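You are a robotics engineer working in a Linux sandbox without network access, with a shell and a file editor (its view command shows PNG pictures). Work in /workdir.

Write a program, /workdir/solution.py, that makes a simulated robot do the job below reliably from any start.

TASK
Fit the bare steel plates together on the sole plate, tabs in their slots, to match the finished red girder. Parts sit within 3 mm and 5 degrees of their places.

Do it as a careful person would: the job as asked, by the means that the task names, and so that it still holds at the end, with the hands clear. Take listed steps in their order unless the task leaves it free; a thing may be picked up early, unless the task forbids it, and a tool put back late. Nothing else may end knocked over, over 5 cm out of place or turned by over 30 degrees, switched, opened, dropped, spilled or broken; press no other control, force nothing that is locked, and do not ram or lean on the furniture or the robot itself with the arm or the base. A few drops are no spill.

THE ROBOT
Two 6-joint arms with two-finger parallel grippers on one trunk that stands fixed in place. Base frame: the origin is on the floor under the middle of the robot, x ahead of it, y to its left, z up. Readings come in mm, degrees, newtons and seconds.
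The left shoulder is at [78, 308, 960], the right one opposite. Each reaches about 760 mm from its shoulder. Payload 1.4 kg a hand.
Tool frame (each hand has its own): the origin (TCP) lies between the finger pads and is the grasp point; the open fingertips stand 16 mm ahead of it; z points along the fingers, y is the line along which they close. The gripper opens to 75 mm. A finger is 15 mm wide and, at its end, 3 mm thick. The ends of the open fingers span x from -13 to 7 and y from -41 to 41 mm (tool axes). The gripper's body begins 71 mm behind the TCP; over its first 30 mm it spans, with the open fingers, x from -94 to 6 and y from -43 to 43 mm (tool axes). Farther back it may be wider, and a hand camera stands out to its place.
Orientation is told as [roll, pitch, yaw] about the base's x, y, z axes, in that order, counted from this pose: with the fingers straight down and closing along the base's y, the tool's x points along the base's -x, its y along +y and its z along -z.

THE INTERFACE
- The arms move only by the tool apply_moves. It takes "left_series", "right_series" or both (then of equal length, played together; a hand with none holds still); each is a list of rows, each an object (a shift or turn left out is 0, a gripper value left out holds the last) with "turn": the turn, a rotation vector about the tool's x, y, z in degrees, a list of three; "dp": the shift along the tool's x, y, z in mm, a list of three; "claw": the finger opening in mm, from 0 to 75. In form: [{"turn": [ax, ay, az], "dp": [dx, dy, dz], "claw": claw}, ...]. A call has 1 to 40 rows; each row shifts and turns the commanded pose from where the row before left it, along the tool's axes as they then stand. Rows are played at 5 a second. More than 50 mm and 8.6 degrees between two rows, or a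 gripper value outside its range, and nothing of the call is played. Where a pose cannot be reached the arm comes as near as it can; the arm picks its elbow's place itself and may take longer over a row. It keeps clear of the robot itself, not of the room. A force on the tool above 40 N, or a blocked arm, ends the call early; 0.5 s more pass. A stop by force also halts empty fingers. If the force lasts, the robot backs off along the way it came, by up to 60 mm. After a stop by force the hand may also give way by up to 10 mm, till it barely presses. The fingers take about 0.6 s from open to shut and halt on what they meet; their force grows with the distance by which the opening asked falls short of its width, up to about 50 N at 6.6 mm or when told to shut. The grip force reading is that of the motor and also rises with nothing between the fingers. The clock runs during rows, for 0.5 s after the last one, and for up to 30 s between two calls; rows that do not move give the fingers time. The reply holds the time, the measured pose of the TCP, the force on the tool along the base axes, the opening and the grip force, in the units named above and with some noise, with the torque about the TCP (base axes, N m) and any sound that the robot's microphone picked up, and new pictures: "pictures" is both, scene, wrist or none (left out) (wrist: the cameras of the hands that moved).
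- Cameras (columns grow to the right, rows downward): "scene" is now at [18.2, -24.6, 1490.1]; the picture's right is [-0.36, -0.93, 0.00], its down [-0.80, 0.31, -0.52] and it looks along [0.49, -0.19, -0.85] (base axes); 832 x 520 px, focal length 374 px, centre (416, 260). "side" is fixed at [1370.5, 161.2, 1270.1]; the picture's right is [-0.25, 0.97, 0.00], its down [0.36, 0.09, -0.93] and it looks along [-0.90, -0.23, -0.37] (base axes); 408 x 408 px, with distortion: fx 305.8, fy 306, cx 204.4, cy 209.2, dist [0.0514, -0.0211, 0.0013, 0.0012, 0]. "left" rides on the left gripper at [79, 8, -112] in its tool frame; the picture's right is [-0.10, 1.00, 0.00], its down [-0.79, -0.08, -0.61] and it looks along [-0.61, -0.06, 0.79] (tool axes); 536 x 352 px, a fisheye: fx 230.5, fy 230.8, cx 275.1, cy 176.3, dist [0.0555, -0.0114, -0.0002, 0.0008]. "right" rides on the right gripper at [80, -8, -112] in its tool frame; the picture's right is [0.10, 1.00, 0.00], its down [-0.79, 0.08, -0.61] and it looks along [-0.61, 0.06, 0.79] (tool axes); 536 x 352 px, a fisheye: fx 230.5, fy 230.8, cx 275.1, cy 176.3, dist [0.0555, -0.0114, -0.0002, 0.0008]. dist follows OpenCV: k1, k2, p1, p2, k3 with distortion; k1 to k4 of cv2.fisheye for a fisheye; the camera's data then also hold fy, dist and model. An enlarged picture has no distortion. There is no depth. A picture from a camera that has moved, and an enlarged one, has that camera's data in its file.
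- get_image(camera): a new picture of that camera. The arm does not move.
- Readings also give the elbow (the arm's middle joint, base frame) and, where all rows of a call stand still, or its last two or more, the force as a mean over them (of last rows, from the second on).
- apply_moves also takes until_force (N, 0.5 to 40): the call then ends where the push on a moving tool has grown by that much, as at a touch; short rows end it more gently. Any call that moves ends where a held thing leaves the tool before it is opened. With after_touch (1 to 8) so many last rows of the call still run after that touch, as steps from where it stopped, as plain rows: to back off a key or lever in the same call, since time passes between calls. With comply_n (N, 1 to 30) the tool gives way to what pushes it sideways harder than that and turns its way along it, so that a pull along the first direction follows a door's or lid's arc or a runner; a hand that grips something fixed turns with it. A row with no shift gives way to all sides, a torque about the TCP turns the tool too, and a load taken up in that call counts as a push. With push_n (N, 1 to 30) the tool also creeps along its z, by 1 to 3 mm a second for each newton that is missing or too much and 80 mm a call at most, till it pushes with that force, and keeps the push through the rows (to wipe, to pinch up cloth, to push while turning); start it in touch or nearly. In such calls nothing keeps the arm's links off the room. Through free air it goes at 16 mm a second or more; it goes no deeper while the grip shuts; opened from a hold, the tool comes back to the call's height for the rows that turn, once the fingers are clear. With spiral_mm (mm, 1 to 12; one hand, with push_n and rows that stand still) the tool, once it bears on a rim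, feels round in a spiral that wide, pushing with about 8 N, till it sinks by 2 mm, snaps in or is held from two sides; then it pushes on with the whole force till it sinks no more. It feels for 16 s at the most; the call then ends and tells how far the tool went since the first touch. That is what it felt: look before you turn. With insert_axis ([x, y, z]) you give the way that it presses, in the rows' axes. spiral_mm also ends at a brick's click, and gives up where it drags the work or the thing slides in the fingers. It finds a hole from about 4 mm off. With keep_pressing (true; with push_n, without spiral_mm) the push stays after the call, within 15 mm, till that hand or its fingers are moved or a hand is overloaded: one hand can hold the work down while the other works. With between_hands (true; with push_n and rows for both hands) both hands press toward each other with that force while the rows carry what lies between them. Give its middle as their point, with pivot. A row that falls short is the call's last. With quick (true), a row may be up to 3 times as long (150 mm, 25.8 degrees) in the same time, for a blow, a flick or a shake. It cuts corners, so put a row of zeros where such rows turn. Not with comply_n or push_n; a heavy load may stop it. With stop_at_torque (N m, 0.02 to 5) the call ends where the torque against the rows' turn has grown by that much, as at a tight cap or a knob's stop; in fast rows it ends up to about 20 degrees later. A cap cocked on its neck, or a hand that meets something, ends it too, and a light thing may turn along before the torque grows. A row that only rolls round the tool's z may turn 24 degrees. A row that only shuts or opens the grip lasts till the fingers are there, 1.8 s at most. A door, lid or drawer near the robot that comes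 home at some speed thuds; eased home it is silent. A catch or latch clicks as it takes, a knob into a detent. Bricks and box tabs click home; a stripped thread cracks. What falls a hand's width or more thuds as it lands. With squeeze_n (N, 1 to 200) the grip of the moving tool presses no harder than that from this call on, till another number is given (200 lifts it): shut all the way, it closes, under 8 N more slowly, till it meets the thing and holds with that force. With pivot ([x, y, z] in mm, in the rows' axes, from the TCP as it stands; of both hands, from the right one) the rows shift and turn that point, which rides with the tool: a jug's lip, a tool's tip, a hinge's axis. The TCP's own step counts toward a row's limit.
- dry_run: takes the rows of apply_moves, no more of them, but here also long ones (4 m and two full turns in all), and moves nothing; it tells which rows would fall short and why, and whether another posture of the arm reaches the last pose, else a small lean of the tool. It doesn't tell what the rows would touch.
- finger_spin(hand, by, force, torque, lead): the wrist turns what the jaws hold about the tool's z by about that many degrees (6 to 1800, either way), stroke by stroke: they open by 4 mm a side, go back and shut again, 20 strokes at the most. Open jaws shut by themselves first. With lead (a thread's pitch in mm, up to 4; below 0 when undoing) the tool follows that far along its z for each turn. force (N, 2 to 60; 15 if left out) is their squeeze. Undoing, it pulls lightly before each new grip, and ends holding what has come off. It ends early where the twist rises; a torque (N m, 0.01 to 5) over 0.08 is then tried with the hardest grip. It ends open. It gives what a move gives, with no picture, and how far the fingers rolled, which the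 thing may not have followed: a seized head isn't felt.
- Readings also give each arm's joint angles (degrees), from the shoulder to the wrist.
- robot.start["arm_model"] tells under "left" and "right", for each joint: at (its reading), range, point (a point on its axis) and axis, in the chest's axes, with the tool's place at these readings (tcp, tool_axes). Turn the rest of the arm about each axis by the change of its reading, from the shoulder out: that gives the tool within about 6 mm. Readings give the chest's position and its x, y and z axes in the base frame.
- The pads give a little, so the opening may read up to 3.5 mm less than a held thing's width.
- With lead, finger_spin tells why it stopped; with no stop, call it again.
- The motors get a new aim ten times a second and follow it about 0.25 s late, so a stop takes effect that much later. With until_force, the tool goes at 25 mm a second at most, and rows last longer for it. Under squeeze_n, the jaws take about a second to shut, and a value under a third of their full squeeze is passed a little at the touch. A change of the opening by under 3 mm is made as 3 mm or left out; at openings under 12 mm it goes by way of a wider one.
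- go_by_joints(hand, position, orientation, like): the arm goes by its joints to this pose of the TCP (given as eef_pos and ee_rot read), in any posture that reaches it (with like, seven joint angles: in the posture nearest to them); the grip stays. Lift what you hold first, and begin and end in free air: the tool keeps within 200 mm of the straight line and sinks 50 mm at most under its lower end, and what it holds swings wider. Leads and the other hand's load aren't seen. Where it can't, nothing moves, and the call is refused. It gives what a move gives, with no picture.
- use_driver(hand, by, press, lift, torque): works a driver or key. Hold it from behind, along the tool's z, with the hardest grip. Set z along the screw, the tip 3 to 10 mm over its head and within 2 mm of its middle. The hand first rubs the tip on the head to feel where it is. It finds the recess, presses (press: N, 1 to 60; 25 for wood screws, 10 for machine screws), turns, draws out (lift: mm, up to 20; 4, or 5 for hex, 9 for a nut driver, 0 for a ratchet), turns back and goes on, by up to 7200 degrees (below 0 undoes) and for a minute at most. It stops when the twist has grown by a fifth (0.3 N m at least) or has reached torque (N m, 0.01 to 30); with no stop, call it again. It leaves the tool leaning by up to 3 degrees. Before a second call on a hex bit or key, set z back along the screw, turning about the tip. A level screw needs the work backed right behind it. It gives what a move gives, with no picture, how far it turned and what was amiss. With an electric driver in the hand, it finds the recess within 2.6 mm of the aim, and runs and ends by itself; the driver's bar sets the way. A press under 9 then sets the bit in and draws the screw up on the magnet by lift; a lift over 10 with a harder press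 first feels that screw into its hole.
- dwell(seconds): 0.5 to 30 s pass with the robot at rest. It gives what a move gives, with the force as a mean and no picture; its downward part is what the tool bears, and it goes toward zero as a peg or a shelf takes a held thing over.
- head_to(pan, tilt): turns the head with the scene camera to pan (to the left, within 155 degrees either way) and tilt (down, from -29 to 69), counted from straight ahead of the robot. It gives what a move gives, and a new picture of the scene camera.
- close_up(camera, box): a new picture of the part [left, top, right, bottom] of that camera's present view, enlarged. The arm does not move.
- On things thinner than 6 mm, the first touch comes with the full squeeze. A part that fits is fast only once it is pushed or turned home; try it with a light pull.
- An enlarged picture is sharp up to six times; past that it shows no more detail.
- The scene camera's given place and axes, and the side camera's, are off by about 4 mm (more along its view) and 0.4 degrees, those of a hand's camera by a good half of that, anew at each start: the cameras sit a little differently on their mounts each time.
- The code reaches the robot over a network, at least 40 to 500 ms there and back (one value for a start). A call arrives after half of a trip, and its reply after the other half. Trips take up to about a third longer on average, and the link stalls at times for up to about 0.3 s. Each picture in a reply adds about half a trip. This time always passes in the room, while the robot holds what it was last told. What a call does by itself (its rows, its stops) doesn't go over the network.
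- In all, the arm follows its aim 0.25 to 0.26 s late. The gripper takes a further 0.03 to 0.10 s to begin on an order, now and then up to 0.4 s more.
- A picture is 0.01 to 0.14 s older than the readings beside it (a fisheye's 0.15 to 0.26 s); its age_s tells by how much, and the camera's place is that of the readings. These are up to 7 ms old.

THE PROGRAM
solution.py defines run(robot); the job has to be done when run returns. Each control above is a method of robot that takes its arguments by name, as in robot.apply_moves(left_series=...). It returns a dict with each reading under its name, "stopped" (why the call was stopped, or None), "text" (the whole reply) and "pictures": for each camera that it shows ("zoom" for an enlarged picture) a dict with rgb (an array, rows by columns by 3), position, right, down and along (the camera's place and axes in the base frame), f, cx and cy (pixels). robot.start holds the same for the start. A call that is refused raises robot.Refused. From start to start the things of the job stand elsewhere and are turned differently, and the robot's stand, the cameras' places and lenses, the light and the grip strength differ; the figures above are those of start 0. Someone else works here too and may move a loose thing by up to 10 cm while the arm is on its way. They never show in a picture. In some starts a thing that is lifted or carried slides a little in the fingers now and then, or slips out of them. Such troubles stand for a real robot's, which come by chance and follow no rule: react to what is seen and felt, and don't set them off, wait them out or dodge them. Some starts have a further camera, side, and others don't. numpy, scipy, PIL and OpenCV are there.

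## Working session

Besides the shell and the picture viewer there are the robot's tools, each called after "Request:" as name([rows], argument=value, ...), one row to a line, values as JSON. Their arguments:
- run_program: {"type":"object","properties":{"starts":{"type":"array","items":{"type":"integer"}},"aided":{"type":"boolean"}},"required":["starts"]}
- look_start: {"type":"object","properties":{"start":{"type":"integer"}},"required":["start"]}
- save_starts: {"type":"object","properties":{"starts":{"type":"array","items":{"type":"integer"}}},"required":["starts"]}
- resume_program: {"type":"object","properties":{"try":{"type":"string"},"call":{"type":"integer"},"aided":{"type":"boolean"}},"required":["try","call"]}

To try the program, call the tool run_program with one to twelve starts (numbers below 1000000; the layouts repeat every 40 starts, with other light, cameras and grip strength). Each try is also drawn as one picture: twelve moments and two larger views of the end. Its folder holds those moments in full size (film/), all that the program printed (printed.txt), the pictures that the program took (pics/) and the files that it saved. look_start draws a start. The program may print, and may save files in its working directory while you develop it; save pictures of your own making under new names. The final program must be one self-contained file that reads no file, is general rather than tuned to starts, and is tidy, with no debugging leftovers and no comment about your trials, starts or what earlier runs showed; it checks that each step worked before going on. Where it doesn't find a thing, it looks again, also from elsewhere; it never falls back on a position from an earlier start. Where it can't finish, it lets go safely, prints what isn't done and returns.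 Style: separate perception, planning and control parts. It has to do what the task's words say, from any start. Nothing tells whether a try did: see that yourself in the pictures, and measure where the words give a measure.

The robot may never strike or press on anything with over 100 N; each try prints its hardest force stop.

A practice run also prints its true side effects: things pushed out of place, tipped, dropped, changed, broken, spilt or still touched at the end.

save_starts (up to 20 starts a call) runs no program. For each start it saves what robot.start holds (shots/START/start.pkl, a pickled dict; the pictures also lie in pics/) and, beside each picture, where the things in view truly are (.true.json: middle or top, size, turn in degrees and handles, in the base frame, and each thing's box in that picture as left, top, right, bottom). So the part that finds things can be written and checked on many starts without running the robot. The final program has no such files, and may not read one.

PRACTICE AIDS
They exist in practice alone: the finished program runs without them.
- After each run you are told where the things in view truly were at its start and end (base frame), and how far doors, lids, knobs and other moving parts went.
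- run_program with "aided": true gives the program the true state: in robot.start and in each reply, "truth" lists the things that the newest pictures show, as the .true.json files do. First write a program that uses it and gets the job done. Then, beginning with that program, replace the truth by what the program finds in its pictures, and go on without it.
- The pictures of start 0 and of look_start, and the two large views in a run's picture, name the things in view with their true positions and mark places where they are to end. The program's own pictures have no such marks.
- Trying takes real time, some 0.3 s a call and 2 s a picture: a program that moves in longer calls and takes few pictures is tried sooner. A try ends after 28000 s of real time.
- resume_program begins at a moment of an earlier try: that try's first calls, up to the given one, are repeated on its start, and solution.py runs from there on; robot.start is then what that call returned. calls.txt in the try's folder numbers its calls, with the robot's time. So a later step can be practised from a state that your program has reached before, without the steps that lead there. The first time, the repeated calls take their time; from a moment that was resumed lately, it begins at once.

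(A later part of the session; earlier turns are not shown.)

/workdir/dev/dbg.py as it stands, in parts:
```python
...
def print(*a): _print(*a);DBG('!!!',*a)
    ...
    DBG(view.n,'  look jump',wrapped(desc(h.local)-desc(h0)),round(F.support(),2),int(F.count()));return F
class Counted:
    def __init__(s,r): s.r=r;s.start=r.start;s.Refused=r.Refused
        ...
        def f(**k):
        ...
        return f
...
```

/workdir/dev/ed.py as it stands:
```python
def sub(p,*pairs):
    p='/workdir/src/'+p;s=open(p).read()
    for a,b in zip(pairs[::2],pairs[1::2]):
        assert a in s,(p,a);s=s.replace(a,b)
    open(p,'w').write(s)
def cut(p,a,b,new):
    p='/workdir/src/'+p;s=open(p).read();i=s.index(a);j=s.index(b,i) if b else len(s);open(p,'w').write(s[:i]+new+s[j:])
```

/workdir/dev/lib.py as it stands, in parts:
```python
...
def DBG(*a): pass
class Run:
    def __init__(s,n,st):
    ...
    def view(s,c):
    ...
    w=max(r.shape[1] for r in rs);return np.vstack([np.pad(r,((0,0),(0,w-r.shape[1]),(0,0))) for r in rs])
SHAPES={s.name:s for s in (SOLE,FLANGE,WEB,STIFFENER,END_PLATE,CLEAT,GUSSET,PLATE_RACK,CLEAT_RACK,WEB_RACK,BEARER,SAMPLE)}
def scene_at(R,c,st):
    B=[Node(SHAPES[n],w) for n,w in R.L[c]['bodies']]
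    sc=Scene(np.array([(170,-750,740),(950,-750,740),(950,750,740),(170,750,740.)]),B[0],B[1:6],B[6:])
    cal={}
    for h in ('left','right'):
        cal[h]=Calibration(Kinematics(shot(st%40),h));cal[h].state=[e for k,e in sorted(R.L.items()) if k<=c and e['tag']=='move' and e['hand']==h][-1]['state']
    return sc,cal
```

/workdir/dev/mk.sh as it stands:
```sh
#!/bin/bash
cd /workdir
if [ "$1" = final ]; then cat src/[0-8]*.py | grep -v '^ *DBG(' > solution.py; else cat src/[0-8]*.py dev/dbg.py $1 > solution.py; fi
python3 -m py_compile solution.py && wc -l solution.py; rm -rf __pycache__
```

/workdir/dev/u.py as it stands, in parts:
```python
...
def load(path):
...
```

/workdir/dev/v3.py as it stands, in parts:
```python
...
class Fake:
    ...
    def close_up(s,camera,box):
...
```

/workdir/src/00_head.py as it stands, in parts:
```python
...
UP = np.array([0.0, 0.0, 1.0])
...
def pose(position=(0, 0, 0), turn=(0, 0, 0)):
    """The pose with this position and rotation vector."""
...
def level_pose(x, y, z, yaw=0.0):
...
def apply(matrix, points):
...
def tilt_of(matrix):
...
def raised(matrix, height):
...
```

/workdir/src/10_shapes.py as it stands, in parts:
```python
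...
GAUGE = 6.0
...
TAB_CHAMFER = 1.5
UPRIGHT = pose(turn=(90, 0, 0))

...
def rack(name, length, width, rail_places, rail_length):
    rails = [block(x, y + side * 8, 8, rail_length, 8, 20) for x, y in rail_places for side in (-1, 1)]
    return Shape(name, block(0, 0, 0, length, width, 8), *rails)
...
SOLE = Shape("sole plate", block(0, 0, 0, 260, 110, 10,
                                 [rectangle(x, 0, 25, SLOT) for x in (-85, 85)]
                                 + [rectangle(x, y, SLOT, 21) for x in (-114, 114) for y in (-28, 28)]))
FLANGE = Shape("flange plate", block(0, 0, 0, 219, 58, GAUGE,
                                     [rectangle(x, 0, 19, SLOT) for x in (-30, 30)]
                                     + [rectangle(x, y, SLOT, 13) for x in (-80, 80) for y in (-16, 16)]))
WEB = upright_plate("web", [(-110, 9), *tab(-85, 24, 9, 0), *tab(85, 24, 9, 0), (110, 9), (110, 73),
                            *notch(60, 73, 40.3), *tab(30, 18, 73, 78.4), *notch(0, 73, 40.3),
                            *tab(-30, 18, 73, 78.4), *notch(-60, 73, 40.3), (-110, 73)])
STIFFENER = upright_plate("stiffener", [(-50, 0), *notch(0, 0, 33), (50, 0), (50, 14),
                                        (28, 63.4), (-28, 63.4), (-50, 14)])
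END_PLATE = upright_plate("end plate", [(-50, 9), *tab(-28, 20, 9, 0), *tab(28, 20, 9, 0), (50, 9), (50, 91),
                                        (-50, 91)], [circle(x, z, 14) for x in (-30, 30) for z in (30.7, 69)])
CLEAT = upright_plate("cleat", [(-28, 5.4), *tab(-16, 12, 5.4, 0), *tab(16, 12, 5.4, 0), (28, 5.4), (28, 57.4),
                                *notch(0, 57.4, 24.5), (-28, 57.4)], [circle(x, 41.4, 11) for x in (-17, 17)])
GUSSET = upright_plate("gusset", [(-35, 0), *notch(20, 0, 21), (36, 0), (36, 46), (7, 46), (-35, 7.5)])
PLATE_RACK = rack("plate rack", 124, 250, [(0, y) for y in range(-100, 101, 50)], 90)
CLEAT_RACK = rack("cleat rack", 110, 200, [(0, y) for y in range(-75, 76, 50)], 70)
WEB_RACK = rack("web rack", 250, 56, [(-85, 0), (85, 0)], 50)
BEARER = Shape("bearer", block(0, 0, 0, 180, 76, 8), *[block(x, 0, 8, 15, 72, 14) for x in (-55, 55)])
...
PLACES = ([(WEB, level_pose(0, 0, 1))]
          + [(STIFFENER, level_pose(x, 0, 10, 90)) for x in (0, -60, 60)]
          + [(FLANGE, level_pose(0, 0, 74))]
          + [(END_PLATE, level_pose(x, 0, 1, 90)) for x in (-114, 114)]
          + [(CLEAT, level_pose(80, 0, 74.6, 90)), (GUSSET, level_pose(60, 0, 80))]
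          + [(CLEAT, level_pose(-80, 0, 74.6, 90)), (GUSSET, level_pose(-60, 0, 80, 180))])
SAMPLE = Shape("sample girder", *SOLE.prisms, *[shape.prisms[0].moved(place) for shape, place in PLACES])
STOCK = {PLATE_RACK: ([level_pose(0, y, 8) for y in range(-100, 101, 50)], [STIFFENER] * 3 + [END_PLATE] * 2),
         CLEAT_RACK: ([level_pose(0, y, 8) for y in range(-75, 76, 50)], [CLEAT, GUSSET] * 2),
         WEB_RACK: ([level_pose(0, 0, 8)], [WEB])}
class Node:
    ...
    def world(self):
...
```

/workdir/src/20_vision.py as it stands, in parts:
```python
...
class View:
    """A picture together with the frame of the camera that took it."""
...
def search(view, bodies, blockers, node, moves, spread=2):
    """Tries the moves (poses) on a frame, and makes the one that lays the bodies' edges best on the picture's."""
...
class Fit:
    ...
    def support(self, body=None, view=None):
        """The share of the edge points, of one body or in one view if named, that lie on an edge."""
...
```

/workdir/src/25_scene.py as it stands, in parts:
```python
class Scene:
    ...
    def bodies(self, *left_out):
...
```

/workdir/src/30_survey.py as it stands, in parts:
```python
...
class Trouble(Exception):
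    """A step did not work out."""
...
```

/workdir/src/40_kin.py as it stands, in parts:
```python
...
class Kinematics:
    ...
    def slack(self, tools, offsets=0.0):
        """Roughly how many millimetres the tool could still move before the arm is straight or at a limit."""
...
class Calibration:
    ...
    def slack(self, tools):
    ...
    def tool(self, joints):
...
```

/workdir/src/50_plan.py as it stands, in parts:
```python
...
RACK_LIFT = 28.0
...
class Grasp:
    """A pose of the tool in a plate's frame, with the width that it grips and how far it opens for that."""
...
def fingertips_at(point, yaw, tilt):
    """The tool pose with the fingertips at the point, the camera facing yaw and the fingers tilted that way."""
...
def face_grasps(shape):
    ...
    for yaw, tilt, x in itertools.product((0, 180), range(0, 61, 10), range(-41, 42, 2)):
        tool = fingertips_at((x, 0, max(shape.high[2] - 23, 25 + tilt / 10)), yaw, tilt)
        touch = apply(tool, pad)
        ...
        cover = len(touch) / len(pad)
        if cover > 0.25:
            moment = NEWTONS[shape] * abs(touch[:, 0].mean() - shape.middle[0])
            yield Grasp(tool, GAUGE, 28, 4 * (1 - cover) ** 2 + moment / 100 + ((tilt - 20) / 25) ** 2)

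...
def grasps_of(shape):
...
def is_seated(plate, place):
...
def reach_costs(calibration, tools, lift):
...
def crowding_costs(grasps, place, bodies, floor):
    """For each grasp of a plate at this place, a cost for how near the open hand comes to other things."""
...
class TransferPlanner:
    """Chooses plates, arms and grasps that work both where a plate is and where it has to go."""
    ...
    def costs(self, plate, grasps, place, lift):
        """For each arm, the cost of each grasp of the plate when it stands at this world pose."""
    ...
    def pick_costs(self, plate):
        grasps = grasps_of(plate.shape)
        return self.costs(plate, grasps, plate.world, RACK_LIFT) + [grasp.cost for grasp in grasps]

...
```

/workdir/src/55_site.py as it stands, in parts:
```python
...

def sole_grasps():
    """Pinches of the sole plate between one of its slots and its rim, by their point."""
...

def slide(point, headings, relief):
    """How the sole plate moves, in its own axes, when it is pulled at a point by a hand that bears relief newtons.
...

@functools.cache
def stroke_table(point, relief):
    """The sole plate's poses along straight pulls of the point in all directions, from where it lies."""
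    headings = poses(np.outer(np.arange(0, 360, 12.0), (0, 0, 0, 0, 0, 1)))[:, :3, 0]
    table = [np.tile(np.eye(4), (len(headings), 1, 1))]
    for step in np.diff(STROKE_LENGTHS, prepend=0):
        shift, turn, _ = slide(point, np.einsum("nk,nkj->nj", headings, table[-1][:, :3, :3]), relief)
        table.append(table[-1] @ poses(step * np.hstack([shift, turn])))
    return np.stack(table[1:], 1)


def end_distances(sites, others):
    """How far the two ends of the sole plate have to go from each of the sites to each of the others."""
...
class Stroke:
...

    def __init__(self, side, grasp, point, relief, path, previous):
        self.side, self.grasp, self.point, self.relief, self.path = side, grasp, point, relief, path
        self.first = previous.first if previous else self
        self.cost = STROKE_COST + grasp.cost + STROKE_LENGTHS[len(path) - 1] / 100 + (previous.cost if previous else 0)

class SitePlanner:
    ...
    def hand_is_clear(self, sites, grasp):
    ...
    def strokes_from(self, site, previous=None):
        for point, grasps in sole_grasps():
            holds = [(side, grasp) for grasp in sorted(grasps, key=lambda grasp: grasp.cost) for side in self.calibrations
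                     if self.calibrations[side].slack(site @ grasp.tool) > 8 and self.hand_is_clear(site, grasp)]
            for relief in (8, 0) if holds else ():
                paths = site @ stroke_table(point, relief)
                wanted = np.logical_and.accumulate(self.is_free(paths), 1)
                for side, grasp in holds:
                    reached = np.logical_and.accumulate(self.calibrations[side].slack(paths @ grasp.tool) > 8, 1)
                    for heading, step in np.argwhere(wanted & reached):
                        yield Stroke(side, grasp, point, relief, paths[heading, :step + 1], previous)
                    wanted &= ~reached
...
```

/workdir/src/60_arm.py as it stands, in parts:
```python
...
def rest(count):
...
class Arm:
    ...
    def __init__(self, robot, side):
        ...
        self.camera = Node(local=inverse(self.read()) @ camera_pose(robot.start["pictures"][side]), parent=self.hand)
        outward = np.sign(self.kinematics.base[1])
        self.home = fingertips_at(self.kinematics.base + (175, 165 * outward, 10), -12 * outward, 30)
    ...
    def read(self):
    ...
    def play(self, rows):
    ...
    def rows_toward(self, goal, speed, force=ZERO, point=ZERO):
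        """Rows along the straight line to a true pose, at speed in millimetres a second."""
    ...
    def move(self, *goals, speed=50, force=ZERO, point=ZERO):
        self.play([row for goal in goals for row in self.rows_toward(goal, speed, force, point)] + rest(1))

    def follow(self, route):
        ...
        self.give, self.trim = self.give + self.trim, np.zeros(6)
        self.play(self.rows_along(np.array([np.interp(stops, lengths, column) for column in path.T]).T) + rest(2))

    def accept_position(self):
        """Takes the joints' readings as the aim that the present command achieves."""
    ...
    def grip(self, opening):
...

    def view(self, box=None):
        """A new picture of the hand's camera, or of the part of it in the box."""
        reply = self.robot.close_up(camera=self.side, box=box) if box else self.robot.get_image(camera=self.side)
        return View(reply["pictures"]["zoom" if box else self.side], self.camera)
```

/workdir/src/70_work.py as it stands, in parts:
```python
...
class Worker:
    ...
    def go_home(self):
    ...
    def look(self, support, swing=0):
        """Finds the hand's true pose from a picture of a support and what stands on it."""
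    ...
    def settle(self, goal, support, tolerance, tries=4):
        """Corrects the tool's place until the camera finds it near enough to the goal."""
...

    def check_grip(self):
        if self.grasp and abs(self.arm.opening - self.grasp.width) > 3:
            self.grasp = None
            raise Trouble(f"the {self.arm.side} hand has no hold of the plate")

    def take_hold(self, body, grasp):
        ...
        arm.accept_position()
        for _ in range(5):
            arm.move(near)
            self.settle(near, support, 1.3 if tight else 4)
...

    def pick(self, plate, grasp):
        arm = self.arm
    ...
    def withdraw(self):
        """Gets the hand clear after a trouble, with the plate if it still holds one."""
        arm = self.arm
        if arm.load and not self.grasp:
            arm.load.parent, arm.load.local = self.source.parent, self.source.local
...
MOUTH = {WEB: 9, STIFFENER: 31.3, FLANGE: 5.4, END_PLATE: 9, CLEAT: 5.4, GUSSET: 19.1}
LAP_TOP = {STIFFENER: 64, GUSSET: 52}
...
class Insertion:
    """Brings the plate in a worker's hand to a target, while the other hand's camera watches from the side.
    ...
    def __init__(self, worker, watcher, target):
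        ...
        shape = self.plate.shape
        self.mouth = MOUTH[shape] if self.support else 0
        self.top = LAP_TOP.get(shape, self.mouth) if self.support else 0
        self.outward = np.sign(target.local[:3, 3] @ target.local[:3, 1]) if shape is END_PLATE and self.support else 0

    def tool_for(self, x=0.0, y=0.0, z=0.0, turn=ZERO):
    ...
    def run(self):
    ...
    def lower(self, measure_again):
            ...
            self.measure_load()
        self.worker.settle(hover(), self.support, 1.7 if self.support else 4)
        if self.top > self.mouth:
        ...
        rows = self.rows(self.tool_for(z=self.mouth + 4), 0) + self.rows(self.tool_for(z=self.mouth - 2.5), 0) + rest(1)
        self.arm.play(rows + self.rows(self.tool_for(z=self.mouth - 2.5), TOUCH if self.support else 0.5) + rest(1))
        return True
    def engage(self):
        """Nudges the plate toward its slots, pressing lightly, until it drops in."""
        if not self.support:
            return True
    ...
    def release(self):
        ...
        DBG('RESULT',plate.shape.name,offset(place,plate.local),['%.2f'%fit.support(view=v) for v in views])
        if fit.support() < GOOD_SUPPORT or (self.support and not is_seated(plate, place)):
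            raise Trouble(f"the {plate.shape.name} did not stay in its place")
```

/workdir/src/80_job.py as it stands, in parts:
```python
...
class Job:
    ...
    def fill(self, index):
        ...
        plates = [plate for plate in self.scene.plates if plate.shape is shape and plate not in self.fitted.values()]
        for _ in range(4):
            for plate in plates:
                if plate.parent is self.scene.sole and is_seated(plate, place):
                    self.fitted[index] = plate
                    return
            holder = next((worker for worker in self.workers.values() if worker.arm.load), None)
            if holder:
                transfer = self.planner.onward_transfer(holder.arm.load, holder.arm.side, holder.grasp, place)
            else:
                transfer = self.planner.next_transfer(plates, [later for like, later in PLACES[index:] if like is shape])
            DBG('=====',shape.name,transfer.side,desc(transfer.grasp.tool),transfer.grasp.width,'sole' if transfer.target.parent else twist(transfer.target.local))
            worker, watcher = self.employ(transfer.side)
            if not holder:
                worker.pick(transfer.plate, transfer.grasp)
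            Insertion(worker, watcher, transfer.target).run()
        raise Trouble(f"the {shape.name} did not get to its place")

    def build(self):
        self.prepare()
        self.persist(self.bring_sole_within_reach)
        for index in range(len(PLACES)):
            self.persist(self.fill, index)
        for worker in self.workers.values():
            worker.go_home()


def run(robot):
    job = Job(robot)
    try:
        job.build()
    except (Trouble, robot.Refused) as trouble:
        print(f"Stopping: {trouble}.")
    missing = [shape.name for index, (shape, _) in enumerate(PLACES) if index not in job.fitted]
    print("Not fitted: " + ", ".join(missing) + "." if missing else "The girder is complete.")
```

```bash
cd /workdir/dev; cat > e.py <<'E'
from ed import *
sub('60_arm.py',
'''        outward = np.sign''','''        self.lens = self.camera.local[:3, 3]
        outward = np.sign''',
'''self.rows_toward(goal, speed, force, point)] + rest(1))''','''self.rows_toward(goal, speed, force, point)] + rest(2))''',
'''for column in path.T]).T) + rest(2))''','''for column in path.T]).T) + rest(3))''')
cut('60_arm.py','    def view(self, box=None):',None,'''    def view(self, box=None):
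        """A new picture of the hand's camera, or of the part of it in the box, once the arm has stopped swaying."""
        for _ in range(3):
            reply = self.robot.close_up(camera=self.side, box=box) if box else self.robot.get_image(camera=self.side)
            picture = reply["pictures"]["zoom" if box else self.side]
            if np.linalg.norm(apply(self.read(), self.lens) - picture["position"]) < 1:
                break
            self.play(rest(5))
        return View(picture, self.camera)


''')
sub('50_plan.py',
'''max(shape.high[2] - 23, 25 + tilt / 10)), yaw, tilt)''','''max(shape.high[2] - 24, RAIL_HEIGHT + 1 + tilt / 10)), yaw, tilt)''',
'''        if cover > 0.25:''','''        if cover > 0.35:''',
'''Grasp(tool, GAUGE, 28, 4 * (1 - cover) ** 2''','''Grasp(tool, GAUGE, 18 if shape is GUSSET else 28, 8 * (1 - cover) ** 2''',
'''self.costs(plate, grasps, plate.world, RACK_LIFT) + [''','''self.costs(plate, grasps, raised(plate.world, 4), RACK_LIFT - 4) + [''')
sub('10_shapes.py','''UPRIGHT = ''','''RAIL_HEIGHT = 20.0
UPRIGHT = ''','''rail_length, 8, 20) for''','''rail_length, 8, RAIL_HEIGHT) for''')
sub('55_site.py',
'''    def __init__(self, side, grasp, point, relief, path, previous):''','''    def __init__(self, side, grasp, point, relief, path, previous, cost):''',
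'''STROKE_COST + grasp.cost + STROKE''','''STROKE_COST + cost + STROKE''',
'''            holds = [(side, grasp) for grasp in sorted(grasps, key=lambda grasp: grasp.cost) for side in self.calibrations
                     if self.calibrations[side].slack(site @ grasp.tool) > 8 and self.hand_is_clear(site, grasp)]
''','''            holds = [(grasp.cost + 2 * reach_costs(calibration, site @ grasp.tool, 12), side, grasp)
                     for grasp in grasps for side, calibration in self.calibrations.items()
                     if calibration.slack(site @ grasp.tool) > 8 and self.hand_is_clear(site, grasp)]
            holds.sort(key=lambda hold: hold[0])
''',
'''for side, grasp in holds:''','''for cost, side, grasp in holds:''',
''':step + 1], previous)''',''':step + 1], previous, cost)''')
cut('70_work.py','''        for _ in range(5):
            arm.move(near)''','''    def pick(''','''        for _ in range(4):
            arm.move(near)
            self.settle(near, support, 1.3 if tight else (grasp.opening - grasp.width) / 6)
            arm.move(tool, speed=20 if tight else 30)
            self.look(support)
            self.close_in(tool, UP if tight else 1)
            if arm.hand.local[2, 3] - tool[2, 3] < min(depth + 1, 5):
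                arm.grip(0)
                if self.fits(grasp):
                    self.grasp = grasp
                    return self.look(support)
                arm.grip(grasp.opening)
        grasp.cost += 3
        raise Trouble(f"the fingers do not get around the {body.shape.name}")

    def close_in(self, goal, axes):
        """Makes up, along the base's axes with these weights, for what the joints' friction held the tool back."""
        arm = self.arm
        for _ in range(2):
            miss = (goal - arm.hand.local)[:3, 3] * axes
            if np.linalg.norm(miss) > 1.5:
                arm.accept_position()
                arm.move(pose(miss) @ arm.hand.local)

''')
sub('70_work.py',
'''    def check_grip(self):
        if self.grasp and abs(self.arm.opening - self.grasp.width) > 3:
            self.grasp = None
''','''    def fits(self, grasp):
        return abs(self.arm.opening - grasp.width) < 3

    def check_grip(self):
        if self.grasp and not self.fits(self.grasp):
''',
'''        if arm.load and not self.grasp:''','''        if arm.load and not self.fits(self.grasp):''',
'''        self.mouth = MOUTH[shape] if self.support else 0
        self.top = LAP_TOP.get(shape, self.mouth) if self.support else 0
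        self.outward = np.sign(target.local[:3, 3] @ target.local[:3, 1]) if shape is END_PLATE and self.support else 0
''','''        self.top = self.mouth = RAIL_HEIGHT if self.support and self.support.shape in STOCK else 0
        self.outward = 0
        if self.support is self.scene.sole:
            self.top, self.mouth = LAP_TOP.get(shape, MOUTH[shape]), MOUTH[shape]
            self.outward = np.sign(target.local[:3, 3] @ target.local[:3, 1]) * (shape is END_PLATE)
''',
'''1.7 if self.support else 4''','''1.7 if self.mouth else 4''',
'''TOUCH if self.support else 0.5''','''TOUCH if self.mouth else 0.5''',
'''        if not self.support:''','''        if not self.mouth:''',
'''(self.support and not is_seated(plate, place))''','''(self.support is self.scene.sole and not is_seated(plate, place))''')
sub('80_job.py',
'''            self.persist(self.fill, index)
        for worker in self.workers.values():
            worker.go_home()
''','''            self.persist(self.fill, index)

    def leave(self):
        """Puts back what the hands still hold and takes them clear of the work."""
        for worker, other in itertools.permutations(self.workers.values()):
            for _ in range(3):
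                try:
                    worker.withdraw()
                    if worker.arm.load:
                        Insertion(worker, other, worker.source).run()
                except (Trouble, worker.arm.robot.Refused) as trouble:
                    print(f"Trouble: {trouble}.")
''',
'''    missing = [shape''','''    job.leave()
    missing = [shape''')
E
python3 e.py
python3 - <<'E'
s=open('/workdir/dev/dbg.py').read()
s=s.replace("class Counted:",'''SHAPES={s.name:s for s in (SOLE,FLANGE,WEB,STIFFENER,END_PLATE,CLEAT,GUSSET,PLATE_RACK,CLEAT_RACK,WEB_RACK,BEARER,SAMPLE)}
class Pk(pickle.Pickler):
    def persistent_id(s,o):
        if isinstance(o,Shape): return o.name
        if isinstance(o,Counted): return 'robot'
        if isinstance(o,(View,SitePlanner)): return 'none'
        if isinstance(o,type) and globals().get(o.__name__) is o: return 'class '+o.__name__
def restore(robot,path):
    class U(pickle.Unpickler):
        def persistent_load(s,i): return robot if i=='robot' else None if i=='none' else globals()[i[6:]] if i.startswith('class ') else SHAPES[i]
    return U(open(path,'rb')).load()
def checkpointed(f):
    def g(s,*a):
        Pk(open('ck_%d.pkl'%CALL[0],'wb')).dump(s);DBG('ck',CALL[0],f.__name__,*a);return f(s,*a)
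    return g
Job.fill=checkpointed(Job.fill);Job.take_stock=checkpointed(Job.take_stock);Job.leave=checkpointed(Job.leave)
class Counted:''')
open('/workdir/dev/dbg.py','w').write(s)
E
cat t2.py; cat > q.py <<'E'
from lib import *
R=Run(13,76);sc,cal=scene_at(R,321,76)
P=TransferPlanner(sc,cal)
g=[p for p in sc.plates if p.shape is GUSSET and p.world[2,3]<760][0]
G=grasps_of(GUSSET);place=sc.sole.world@PLACES[-1][1]
tools=np.array([x.tool for x in G])
c1=crowding_costs(G,raised(g.world,4),sc.bodies(g),740);c2=crowding_costs(G,place,sc.bodies(g),740)
s1=cal['right'].slack(g.world@tools);s2=cal['right'].slack(place@tools)
for i,x in enumerate(G):
    if c2[i]<500 and x.cost+c2[i]<3.5: print(apply(x.tool,(0,0,16))[[0,2]],round(180-tilt_of(x.tool)),int(x.tool[1,1]),'cost %.1f crowd %.1f %.1f slack %.0f %.0f'%(x.cost,c1[i],c2[i],s1[i],s2[i]))
E
python3 q.py | awk '$NF>0 && $(NF-1)>0'
```

```text
import lib
from lib import *
from tab import truth
D=[];lib.DBG=lambda *a:D.append(' '.join(str(np.round(x,0)) if not isinstance(x,str) else x for x in a))
def scene_of(s):
    N=truth_nodes(truth(s));by=lambda s:[n for n in N if n.shape is s][0];w=by(WEB).local[:2,3]
    fx=[by(s) for s in (WEB_RACK,CLEAT_RACK,PLATE_RACK,BEARER)]+[Node(SAMPLE,level_pose(w[0]+200,w[1]+290,740,-102))]
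    pl=[n for n in N if n not in fx and n.shape is not SOLE]
    for n in pl: n.hang_on(by({WEB:WEB_RACK,FLANGE:BEARER,CLEAT:CLEAT_RACK,GUSSET:CLEAT_RACK}.get(n.shape,PLATE_RACK)))
    return Scene(np.c_[rectangle(w[0]+50,w[1]+240,640,1100),[740]*4],by(SOLE),fx,pl)
if __name__=='__main__':
  for s in map(int,sys.argv[1:]):
    sc=scene_of(s);st=shot(s);pl=TransferPlanner(sc,{h:Calibration(Kinematics(st,h)) for h in ('left','right')})
    t=time.time();sp=SitePlanner(pl);print(s,'init %.1fs'%(time.time()-t),twist(sc.sole.local)[[0,1,5]],[sum(len(o[1]) for o in O) for O in sp.options])
    for k in range(7):
        t=time.time();D.clear();S=sp.next_stroke();print('   %.1fs'%(time.time()-t),' | '.join(D))
        if S is None: break
        sc.sole.local=S.path[-1];print('      ->',S.side,S.point,S.relief,'tilt %.0f'%(180-tilt_of(S.grasp.tool)),'len %.0f'%STROKE_LENGTHS[len(S.path)-1],twist(sc.sole.local)[[0,1,5]].round())
import resource;print("MB",resource.getrusage(0).ru_maxrss//1024)
[-9. 23.] 20 1 cost 3.4 crowd 0.8 0.0 slack 54 33
[-7. 23.] 20 1 cost 2.7 crowd 0.8 0.1 slack 54 33
[-5. 23.] 20 1 cost 2.0 crowd 0.8 0.7 slack 55 34
[-3. 23.] 20 1 cost 1.4 crowd 0.8 2.0 slack 56 34
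[-5. 24.] 30 1 cost 3.0 crowd 0.7 0.0 slack 39 23
[-3. 24.] 30 1 cost 2.5 crowd 0.7 0.0 slack 39 23
[-1. 24.] 30 1 cost 1.8 crowd 0.7 0.1 slack 40 24
[ 1. 24.] 30 1 cost 1.2 crowd 0.7 0.8 slack 41 24
[ 3. 24.] 30 1 cost 0.8 crowd 0.7 2.2 slack 41 25
```

```bash
cd /workdir/dev; cat > e.py <<'E'
from ed import *
cut('55_site.py','def sole_grasps','def slide(','''@functools.cache
def sole_grasps():
    """Pinches of the sole plate between one of its slots and its rim, by their point."""
    grasps = {}
    for i, j, turn, tilt in itertools.product((-1, 1), (-1, 1), (0, 180), (15, 28, 36, 42)):
        for point, yaw, width in (((123.75 * i, 28 * j, 0), 90, 12.5), ((85 * i, 29.25 * j, 0), 0, 51.5)):
            tool = level_pose(*point, yaw + turn) @ fingertips_at((tilt / 6 - 2, 0, 1 + tilt / 9), 0, tilt)
            grasps.setdefault(point, []).append(Grasp(tool, width, width + 4, ((tilt - 20) / 18) ** 2))
    return grasps


''')
sub('55_site.py','in sole_grasps():','in sole_grasps().items():')
E
python3 e.py; (python3 t2.py 5 12 | grep -v init | cut -c1-150 &  python3 t2.py 9 13 > /tmp/b.txt; wait; grep -v init /tmp/b.txt | cut -c1-150); bash mk.sh
```

```text
   5.6s now 1237.0 target 32.0 [540.  -2. 740.   0.   0.  82.] | depth 1 48.0 | depth 2 45.0
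      -> right (123.75, -28, 0) 8 tilt 36 len 139 [ 559.   17. -107.]
   1.5s now 43.0 target 32.0 [540.  -2. 740.   0.   0.  82.] | depth 1 38.0
      -> left (-123.75, 28, 0) 8 tilt 28 len 47 [535.   5. -95.]
   0.1s now 32.0 target 32.0 [540.  -2. 740.   0.   0.  82.]
   0.6s now 37.0 target 17.0 [ 520. -148.  740.    0.    0.  -75.] | depth 1 24.0
      -> right (123.75, 28, 0) 8 tilt 36 len 93 [ 515. -147.  -75.]
   0.0s now 17.0 target 17.0 [ 520. -148.  740.    0.    0.  -75.]
MB 216
   1.0s now 52.0 target 31.0 [540.   3. 740.   0.   0.  82.] | depth 1 38.0
      -> right (123.75, -28, 0) 8 tilt 28 len 104 [ 546.    5. -101.]
   0.0s now 31.0 target 31.0 [540.   3. 740.   0.   0.  82.]
   1.4s now 1157.0 target 28.0 [540. -36. 740.   0.   0.  82.] | depth 1 34.0
      -> right (-123.75, 28, 0) 8 tilt 15 len 64 [551. -45.  75.]
   0.0s now 28.0 target 28.0 [540. -36. 740.   0.   0.  82.]
MB 207
2049 solution.py
```

Request:
run_program(starts=[41,42,43,44,45,46,47,49,52,76])

```text
start 41: the program ran to its end; ended at 764 s after 475 calls; force stops 0; side effects: none; picture: runs/016_start41/film.png
truly, at the start (base frame, mm): sole plate middle [406.0, 31.0, 745.0], turned 90.0 degrees; slotted web middle [500.0, -240.0, 787.0], turned -90.0 degrees; stiffener middle [400.0, 400.0, 780.0], turned 0.0 degrees; stiffener middle [400.0, 350.0, 780.0], turned 0.0 degrees; stiffener middle [400.0, 250.0, 780.0], turned 0.0 degrees; girder end plate middle [400.0, 450.0, 793.0], turned 0.0 degrees; girder end plate middle [400.0, 300.0, 793.0], turned 0.0 degrees; flange plate middle [285.0, 70.0, 765.0], turned -90.0 degrees; purlin cleat middle [350.0, -215.0, 777.0], turned 0.0 degrees; purlin cleat middle [350.0, -265.0, 777.0], turned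 0.0 degrees; slotted gusset middle [350.0, -165.0, 771.0], turned 0.0 degrees; slotted gusset middle [350.0, -315.0, 771.0], turned 0.0 degrees
truly, at the end (base frame, mm): sole plate middle [406.0, 31.0, 745.0], turned 90.0 degrees; slotted web middle [406.0, 31.0, 780.0], turned -90.0 degrees; stiffener middle [406.0, 90.0, 782.0], turned 0.0 degrees; stiffener middle [406.0, -29.0, 782.0], turned 0.0 degrees; stiffener middle [406.0, 31.0, 782.0], turned -1.0 degrees; girder end plate middle [406.0, 145.0, 786.0], turned 0.0 degrees; girder end plate middle [406.0, -83.0, 786.0], turned 0.0 degrees; flange plate middle [406.0, 31.0, 817.0], turned -90.0 degrees; purlin cleat middle [406.0, -49.0, 843.0], turned 0.0 degrees; purlin cleat middle [405.0, 111.0, 843.0], turned 0.0 degrees; slotted gusset middle [406.0, -29.0, 843.0], turned -90.0 degrees; slotted gusset middle [406.0, 91.0, 843.0], turned 90.0 degrees
The girder is complete.

start 42: the program ran to its end; ended at 751 s after 446 calls; force stops 0; side effects: none; picture: runs/016_start42/film.png
truly, at the start (base frame, mm): sole plate middle [664.0, -91.0, 745.0], turned 95.0 degrees; slotted web middle [650.0, -390.0, 787.0], turned -90.0 degrees; stiffener middle [550.0, 250.0, 780.0], turned 0.0 degrees; stiffener middle [550.0, 200.0, 780.0], turned 0.0 degrees; stiffener middle [550.0, 100.0, 780.0], turned 0.0 degrees; girder end plate middle [550.0, 300.0, 793.0], turned 0.0 degrees; girder end plate middle [550.0, 150.0, 793.0], turned 0.0 degrees; flange plate middle [435.0, -80.0, 765.0], turned -90.0 degrees; purlin cleat middle [500.0, -365.0, 777.0], turned 0.0 degrees; purlin cleat middle [500.0, -415.0, 777.0], turned 0.0 degrees; slotted gusset middle [500.0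, -315.0, 771.0], turned 0.0 degrees; slotted gusset middle [500.0, -465.0, 771.0], turned 0.0 degrees
truly, at the end (base frame, mm): sole plate middle [596.0, -139.0, 745.0], turned 70.0 degrees; slotted web middle [595.0, -139.0, 780.0], turned -110.0 degrees; stiffener middle [615.0, -83.0, 782.0], turned -20.0 degrees; stiffener middle [595.0, -139.0, 782.0], turned -20.0 degrees; stiffener middle [575.0, -196.0, 782.0], turned -20.0 degrees; girder end plate middle [633.0, -32.0, 786.0], turned -19.0 degrees; girder end plate middle [557.0, -247.0, 786.0], turned -20.0 degrees; flange plate middle [595.0, -139.0, 817.0], turned -110.0 degrees; purlin cleat middle [568.0, -214.0, 843.0], turned -19.0 degrees; purlin cleat middle [621.0, -64.0, 843.0], turned -20.0 degrees; slotted gusset middle [574.0, -196.0, 843.0], turned -110.0 degrees; slotted gusset middle [615.0, -83.0, 843.0], turned 70.0 degrees
The girder is complete.

start 43: the program ran to its end; ended at 720 s after 432 calls; force stops 0; side effects: none; picture: runs/016_start43/film.png
truly, at the start (base frame, mm): sole plate middle [642.0, -64.0, 745.0], turned -118.0 degrees; slotted web middle [650.0, -390.0, 787.0], turned -90.0 degrees; stiffener middle [550.0, 250.0, 780.0], turned 0.0 degrees; stiffener middle [550.0, 200.0, 780.0], turned 0.0 degrees; stiffener middle [550.0, 100.0, 780.0], turned 0.0 degrees; girder end plate middle [550.0, 300.0, 793.0], turned 0.0 degrees; girder end plate middle [550.0, 150.0, 793.0], turned 0.0 degrees; flange plate middle [439.0, -84.0, 765.0], turned -86.0 degrees; purlin cleat middle [500.0, -365.0, 777.0], turned 0.0 degrees; purlin cleat middle [500.0, -415.0, 777.0], turned 0.0 degrees; slotted gusset middle [500.0, -315.0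, 771.0], turned 0.0 degrees; slotted gusset middle [500.0, -465.0, 771.0], turned 0.0 degrees
truly, at the end (base frame, mm): sole plate middle [577.0, -95.0, 745.0], turned -102.0 degrees; slotted web middle [577.0, -95.0, 780.0], turned -102.0 degrees; stiffener middle [577.0, -95.0, 782.0], turned -13.0 degrees; stiffener middle [590.0, -36.0, 782.0], turned -12.0 degrees; stiffener middle [564.0, -154.0, 782.0], turned -12.0 degrees; girder end plate middle [601.0, 17.0, 786.0], turned -12.0 degrees; girder end plate middle [553.0, -206.0, 786.0], turned -12.0 degrees; flange plate middle [577.0, -95.0, 817.0], turned -103.0 degrees; purlin cleat middle [559.0, -173.0, 843.0], turned -12.0 degrees; purlin cleat middle [594.0, -17.0, 843.0], turned -13.0 degrees; slotted gusset middle [563.0, -154.0, 843.0], turned -102.0 degrees; slotted gusset middle [589.0, -37.0, 843.0], turned 77.0 degrees
Trouble: the right hand's camera does not show the sole plate where it was.
The girder is complete.

start 44: the program ran to its end; ended at 739 s after 379 calls; force stops 0; side effects: none; picture: runs/016_start44/film.png
truly, at the start (base frame, mm): sole plate middle [583.0, -42.0, 745.0], turned 117.0 degrees; slotted web middle [600.0, -340.0, 787.0], turned -90.0 degrees; stiffener middle [500.0, 300.0, 780.0], turned 0.0 degrees; stiffener middle [500.0, 250.0, 780.0], turned 0.0 degrees; stiffener middle [500.0, 150.0, 780.0], turned 0.0 degrees; girder end plate middle [500.0, 350.0, 793.0], turned 0.0 degrees; girder end plate middle [500.0, 200.0, 793.0], turned 0.0 degrees; flange plate middle [385.0, -30.0, 765.0], turned -90.0 degrees; purlin cleat middle [450.0, -315.0, 777.0], turned 0.0 degrees; purlin cleat middle [450.0, -365.0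, 777.0], turned 0.0 degrees; slotted gusset middle [450.0, -265.0, 771.0], turned 0.0 degrees; slotted gusset middle [450.0, -415.0, 771.0], turned 0.0 degrees
truly, at the end (base frame, mm): sole plate middle [528.0, -37.0, 745.0], turned 89.0 degrees; slotted web middle [527.0, -38.0, 780.0], turned -91.0 degrees; stiffener middle [528.0, 22.0, 782.0], turned -1.0 degrees; stiffener middle [526.0, -98.0, 782.0], turned -1.0 degrees; stiffener middle [527.0, -37.0, 782.0], turned -1.0 degrees; girder end plate middle [530.0, 80.0, 787.0], turned -1.0 degrees; girder end plate middle [526.0, -151.0, 786.0], turned -1.0 degrees; flange plate middle [527.0, -37.0, 817.0], turned -91.0 degrees; purlin cleat middle [525.0, -117.0, 843.0], turned -1.0 degrees; purlin cleat middle [528.0, 42.0, 843.0], turned -1.0 degrees; slotted gusset middle [528.0, 22.0, 843.0], turned 89.0 degrees; slotted gusset middle [525.0, -97.0, 843.0], turned -91.0 degrees
The girder is complete.

start 45: the program ran to its end; ended at 754 s after 467 calls; force stops 0; side effects: none; picture: runs/016_start45/film.png
truly, at the start (base frame, mm): sole plate middle [624.0, 58.0, 745.0], turned -73.0 degrees; slotted web middle [650.0, -240.0, 787.0], turned -90.0 degrees; stiffener middle [550.0, 400.0, 780.0], turned 0.0 degrees; stiffener middle [550.0, 350.0, 780.0], turned 0.0 degrees; stiffener middle [550.0, 250.0, 780.0], turned 0.0 degrees; girder end plate middle [550.0, 450.0, 793.0], turned 0.0 degrees; girder end plate middle [550.0, 300.0, 793.0], turned 0.0 degrees; flange plate middle [435.0, 70.0, 765.0], turned -90.0 degrees; purlin cleat middle [500.0, -215.0, 777.0], turned 0.0 degrees; purlin cleat middle [500.0, -265.0, 777.0], turned 0.0 degrees;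 slotted gusset middle [500.0, -165.0, 771.0], turned 0.0 degrees; slotted gusset middle [500.0, -315.0, 771.0], turned 0.0 degrees
truly, at the end (base frame, mm): sole plate middle [547.0, 13.0, 745.0], turned -100.0 degrees; slotted web middle [547.0, 12.0, 780.0], turned -100.0 degrees; stiffener middle [557.0, 71.0, 782.0], turned -10.0 degrees; stiffener middle [546.0, 12.0, 782.0], turned -10.0 degrees; stiffener middle [536.0, -46.0, 782.0], turned -10.0 degrees; girder end plate middle [566.0, 125.0, 786.0], turned -10.0 degrees; girder end plate middle [527.0, -99.0, 786.0], turned -10.0 degrees; flange plate middle [547.0, 13.0, 817.0], turned -100.0 degrees; purlin cleat middle [532.0, -66.0, 843.0], turned -10.0 degrees; purlin cleat middle [560.0, 91.0, 843.0], turned -10.0 degrees; slotted gusset middle [536.0, -48.0, 843.0], turned -101.0 degrees; slotted gusset middle [556.0, 72.0, 843.0], turned 80.0 degrees
The girder is complete.

start 46: the program ran to its end; ended at 938 s after 600 calls; force stops 0; side effects: none; picture: runs/016_start46/film.png
truly, at the start (base frame, mm): sole plate middle [512.0, -101.0, 745.0], turned -14.0 degrees; slotted web middle [550.0, -340.0, 787.0], turned -90.0 degrees; stiffener middle [450.0, 300.0, 780.0], turned 0.0 degrees; stiffener middle [450.0, 250.0, 780.0], turned 0.0 degrees; stiffener middle [450.0, 150.0, 780.0], turned 0.0 degrees; girder end plate middle [450.0, 350.0, 793.0], turned 0.0 degrees; girder end plate middle [450.0, 200.0, 793.0], turned 0.0 degrees; flange plate middle [335.0, -30.0, 765.0], turned -90.0 degrees; purlin cleat middle [400.0, -315.0, 777.0], turned 0.0 degrees; purlin cleat middle [400.0, -365.0, 777.0], turned 0.0 degrees; slotted gusset middle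 [400.0, -265.0, 771.0], turned 0.0 degrees; slotted gusset middle [400.0, -415.0, 771.0], turned 0.0 degrees
truly, at the end (base frame, mm): sole plate middle [482.0, -64.0, 745.0], turned -68.0 degrees; slotted web middle [482.0, -64.0, 780.0], turned -68.0 degrees; stiffener middle [459.0, -8.0, 782.0], turned 22.0 degrees; stiffener middle [481.0, -64.0, 782.0], turned 21.0 degrees; stiffener middle [503.0, -120.0, 782.0], turned 21.0 degrees; girder end plate middle [439.0, 42.0, 786.0], turned 21.0 degrees; girder end plate middle [524.0, -170.0, 786.0], turned 21.0 degrees; flange plate middle [481.0, -64.0, 817.0], turned -68.0 degrees; purlin cleat middle [511.0, -138.0, 843.0], turned 22.0 degrees; purlin cleat middle [451.0, 10.0, 843.0], turned 22.0 degrees; slotted gusset middle [459.0, -8.0, 843.0], turned 112.0 degrees; slotted gusset middle [504.0, -121.0, 843.0], turned -69.0 degrees
The girder is complete.

start 47: the program ran to its end; ended at 1004 s after 544 calls; force stops 0; side effects: none; picture: runs/016_start47/film.png
truly, at the start (base frame, mm): sole plate middle [483.0, -47.0, 745.0], turned 90.0 degrees; slotted web middle [550.0, -340.0, 787.0], turned -90.0 degrees; stiffener middle [450.0, 300.0, 780.0], turned 0.0 degrees; stiffener middle [450.0, 250.0, 780.0], turned 0.0 degrees; stiffener middle [450.0, 150.0, 780.0], turned 0.0 degrees; girder end plate middle [450.0, 350.0, 793.0], turned 0.0 degrees; girder end plate middle [450.0, 200.0, 793.0], turned 0.0 degrees; flange plate middle [342.0, -37.0, 765.0], turned -87.0 degrees; purlin cleat middle [400.0, -315.0, 777.0], turned 0.0 degrees; purlin cleat middle [400.0, -365.0, 777.0], turned 0.0 degrees; slotted gusset middle [400.0, -265.0, 771.0],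 turned 0.0 degrees; slotted gusset middle [400.0, -415.0, 771.0], turned 0.0 degrees
truly, at the end (base frame, mm): sole plate middle [483.0, -47.0, 745.0], turned 90.0 degrees; slotted web middle [483.0, -47.0, 780.0], turned -90.0 degrees; stiffener middle [482.0, -107.0, 782.0], turned -1.0 degrees; stiffener middle [483.0, 13.0, 782.0], turned -1.0 degrees; stiffener middle [482.0, -47.0, 782.0], turned -1.0 degrees; girder end plate middle [483.0, -161.0, 786.0], turned 0.0 degrees; girder end plate middle [483.0, 67.0, 786.0], turned 0.0 degrees; flange plate middle [483.0, -47.0, 817.0], turned -90.0 degrees; purlin cleat middle [483.0, 33.0, 843.0], turned 0.0 degrees; purlin cleat middle [482.0, -127.0, 843.0], turned 0.0 degrees; slotted gusset middle [482.0, 13.0, 843.0], turned 89.0 degrees; slotted gusset middle [482.0, -108.0, 843.0], turned -90.0 degrees
Trouble: the fingers do not get around the gusset.
Trouble: the gusset does not go into its slots.
The girder is complete.

start 49: the program ran to its end; ended at 845 s after 497 calls; force stops 0; side effects: none; picture: runs/016_start49/film.png
truly, at the start (base frame, mm): sole plate middle [593.0, 48.0, 745.0], turned -77.0 degrees; slotted web middle [650.0, -240.0, 787.0], turned -90.0 degrees; stiffener middle [550.0, 400.0, 780.0], turned 0.0 degrees; stiffener middle [550.0, 350.0, 780.0], turned 0.0 degrees; stiffener middle [550.0, 250.0, 780.0], turned 0.0 degrees; girder end plate middle [550.0, 450.0, 793.0], turned 0.0 degrees; girder end plate middle [550.0, 300.0, 793.0], turned 0.0 degrees; flange plate middle [435.0, 70.0, 765.0], turned -90.0 degrees; purlin cleat middle [500.0, -215.0, 777.0], turned 0.0 degrees; purlin cleat middle [500.0, -265.0, 777.0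], turned 0.0 degrees; slotted gusset middle [500.0, -165.0, 771.0], turned 0.0 degrees; slotted gusset middle [500.0, -315.0, 771.0], turned 0.0 degrees
truly, at the end (base frame, mm): sole plate middle [533.0, -8.0, 745.0], turned -88.0 degrees; slotted web middle [533.0, -8.0, 780.0], turned -88.0 degrees; stiffener middle [531.0, 51.0, 782.0], turned 2.0 degrees; stiffener middle [533.0, -9.0, 782.0], turned 2.0 degrees; stiffener middle [535.0, -69.0, 782.0], turned 2.0 degrees; girder end plate middle [529.0, 106.0, 786.0], turned 1.0 degrees; girder end plate middle [536.0, -122.0, 786.0], turned 2.0 degrees; flange plate middle [533.0, -8.0, 817.0], turned -88.0 degrees; purlin cleat middle [535.0, -88.0, 843.0], turned 2.0 degrees; purlin cleat middle [529.0, 72.0, 843.0], turned 2.0 degrees; slotted gusset middle [530.0, 52.0, 843.0], turned 92.0 degrees; slotted gusset middle [534.0, -69.0, 843.0], turned -88.0 degrees
The girder is complete.

start 52: the program ran to its end; ended at 855 s after 502 calls; force stops 0; side effects: gd rib1 is still touched; picture: runs/016_start52/film.png
truly, at the start (base frame, mm): sole plate middle [564.0, -148.0, 745.0], turned -52.0 degrees; slotted web middle [600.0, -440.0, 787.0], turned -90.0 degrees; stiffener middle [500.0, 200.0, 780.0], turned 0.0 degrees; stiffener middle [500.0, 150.0, 780.0], turned 0.0 degrees; stiffener middle [500.0, 50.0, 780.0], turned 0.0 degrees; girder end plate middle [500.0, 250.0, 793.0], turned 0.0 degrees; girder end plate middle [500.0, 100.0, 793.0], turned 0.0 degrees; flange plate middle [384.0, -136.0, 765.0], turned -94.0 degrees; purlin cleat middle [450.0, -415.0, 777.0], turned 0.0 degrees; purlin cleat middle [450.0, -465.0, 777.0], turned 0.0 degrees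; slotted gusset middle [450.0, -365.0, 771.0], turned 0.0 degrees; slotted gusset middle [450.0, -515.0, 771.0], turned 0.0 degrees
truly, at the end (base frame, mm): sole plate middle [518.0, -127.0, 745.0], turned -76.0 degrees; slotted web middle [518.0, -127.0, 780.0], turned -76.0 degrees; stiffener middle [500.0, 200.0, 780.0], turned 0.0 degrees; stiffener middle [499.0, 150.0, 780.0], turned 1.0 degrees; stiffener middle [518.0, -127.0, 782.0], turned 9.0 degrees; girder end plate middle [500.0, 250.0, 793.0], turned 0.0 degrees; girder end plate middle [500.0, 100.0, 793.0], turned 0.0 degrees; flange plate middle [384.0, -136.0, 765.0], turned -94.0 degrees; purlin cleat middle [450.0, -415.0, 777.0], turned 0.0 degrees; purlin cleat middle [450.0, -465.0, 777.0], turned 0.0 degrees; slotted gusset middle [450.0, -365.0, 771.0], turned 0.0 degrees; slotted gusset middle [450.0, -515.0, 771.0], turned 0.0 degrees; sample sign middle [839.0, 100.0, 777.0], turned -90.0 degrees; finished girder middle [800.0, -150.0, 806.0], turned -102.0 degrees
Trouble: the right hand's camera does not show the sole plate where it was.
Trouble: stopped in row 17 (right hand): the arm was blocked; the commanded pose is now the measured one.
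Trouble: the stiffener does not go into its slots.
Trouble: no hand can bring the stiffener to its place.
Trouble: no hand can bring the stiffener to its place.
Stopping: a step failed too often.
Trouble: the stiffener does not go into its slots.
Trouble: the stiffener does not go into its slots.
Trouble: the stiffener does not go into its slots.
Not fitted: stiffener, stiffener, flange plate, end plate, end plate, cleat, gusset, cleat, gusset.

start 76: the program ran to its end; ended at 438 s after 240 calls; force stops 0; side effects: none; picture: runs/016_start76/film.png
truly, at the start (base frame, mm): sole plate middle [434.0, -100.0, 745.0], turned -77.0 degrees; slotted web middle [500.0, -390.0, 787.0], turned -90.0 degrees; stiffener middle [400.0, 250.0, 780.0], turned 0.0 degrees; stiffener middle [400.0, 200.0, 780.0], turned 0.0 degrees; stiffener middle [400.0, 100.0, 780.0], turned 0.0 degrees; girder end plate middle [400.0, 300.0, 793.0], turned 0.0 degrees; girder end plate middle [400.0, 150.0, 793.0], turned 0.0 degrees; flange plate middle [285.0, -80.0, 765.0], turned -90.0 degrees; purlin cleat middle [350.0, -365.0, 777.0], turned 0.0 degrees; purlin cleat middle [350.0, -415.0, 777.0], turned 0.0 degrees; slotted gusset middle [350.0, -315.0, 771.0], turned 0.0 degrees; slotted gusset middle [350.0, -465.0, 771.0], turned 0.0 degrees
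truly, at the end (base frame, mm): sole plate middle [434.0, -100.0, 745.0], turned -77.0 degrees; slotted web middle [434.0, -100.0, 780.0], turned -77.0 degrees; stiffener middle [421.0, -41.0, 782.0], turned 13.0 degrees; stiffener middle [434.0, -100.0, 782.0], turned 13.0 degrees; stiffener middle [447.0, -159.0, 782.0], turned 13.0 degrees; girder end plate middle [400.0, 300.0, 793.0], turned 0.0 degrees; girder end plate middle [400.0, 150.0, 793.0], turned 0.0 degrees; flange plate middle [427.0, -99.0, 822.0], turned -78.0 degrees; purlin cleat middle [350.0, -365.0, 777.0], turned 0.0 degrees; purlin cleat middle [350.0, -415.0, 777.0], turned 0.0 degrees; slotted gusset middle [350.0, -315.0, 771.0], turned 0.0 degrees; slotted gusset middle [350.0, -465.0, 771.0], turned 0.0 degrees
Trouble: the flange plate did not stay in its place.
Trouble: the flange plate is not where it was.
Trouble: the right hand's camera does not show the sole plate where it was.
Trouble: the right hand's camera does not show the sole plate where it was.
Trouble: the right hand's camera does not show the sole plate where it was.
Stopping: a step failed too often.
Not fitted: flange plate, end plate, end plate, cleat, gusset, cleat, gusset.
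```

```bash
cd /workdir; cat > dev/sm.py <<'E'
import sys,glob,re
import numpy as np
def vec(s): return np.array([float(x) for x in re.search(r'\[([^\]]*)\]',s).group(1).split()])
for d in sorted(glob.glob(f'/workdir/runs/{int(sys.argv[1]):03d}_*')):
    out=[];call=0;name='';last=0
    for l in open(d+'/out.txt'):
        w=l.split()
        if w and w[0].isdigit(): call=int(w[0])
        if l.startswith('====='):
            if call-last>62 and name: out.append(f'slow {name} {last}-{call}')
            name=w[1];last=call
            if w[1]!='stroke' and w[-1]!='sole': out.append(f'{call} stopover {name}')
        if 'inhand' in l and np.abs(vec(l)).max()>2.6: out.append(f'{call} slid {name} {vec(l)[[0,2,4]].round().astype(int)}')
        if l.startswith('RESULT') and np.abs(vec(l)).max()>2: out.append(f'{call} RES {name} {vec(l).round().astype(int)}')
        if l.startswith('!!!') and 'complete' not in l: out.append(f'{call} '+l[4:].strip().replace('Trouble: ','')[:60])
        if l.startswith('END'): out.append(l.strip()[4:])
    print(d.split('_')[-1],'; '.join(out[:14]))
E
python3 dev/sm.py 16
```

```text
start41 97 slid stiffener [ 4 -2 -4]; slow flange 141-213; real 1436 cpu 99 MB 274
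start42 real 1356 cpu 100 MB 272
start43 26 the right hand's camera does not show the sole plate where i; 253 slid end [-3  1  0]; 408 slid gusset [ 1 -2  0]; real 1316 cpu 107 MB 286
start44 real 1277 cpu 92 MB 274
start45 404 stopover gusset; 431 RES gusset [ 0 -2  1 -1  0  0]; real 1403 cpu 117 MB 274
start46 561 slid gusset [ 3 -2 -1]; real 1726 cpu 116 MB 273
start47 373 the fingers do not get around the gusset.; 396 slid gusset [-10  -2   2]; 465 the gusset does not go into its slots.; slow gusset 376-467; 467 stopover gusset; 477 slid gusset [5 1 0]; 519 slid gusset [12  0  0]; real 1771 cpu 114 MB 272
start49 slow flange 205-292; 306 slid end [-7  1 -2]; real 1565 cpu 103 MB 273
start52 slow stiffener 85-155; 172 the right hand's camera does not show the sole plate where i; 183 slid stiffener [  1 -12   8]; 184 stopped in row 17 (right hand): the arm was blocked; the com; 195 slid stiffener [-2  4  2]; 210 slid stiffener [-3  2  3]; 238 slid stiffener [-3  1 -3]; 254 slid stiffener [ 4 -1  4]; 264 the stiffener does not go into its slots.; 266 no hand can bring the stiffener to its place.; 266 no hand can bring the stiffener to its place.; 266 Stopping: a step failed too often.; 350 the stiffener does not go into its slots.; 358 slid stiffener [-7  0  0]
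start76 195 RES flange [ 0  0  0 -2  0 -1]; 195 the flange plate did not stay in its place.; 207 the flange plate is not where it was.; 217 the right hand's camera does not show the sole plate where i; 227 the right hand's camera does not show the sole plate where i; 237 the right hand's camera does not show the sole plate where i; 237 Stopping: a step failed too often.; 240 Not fitted: flange plate, end plate, end plate, cleat, gusse; real 714 cpu 77 MB 280
```

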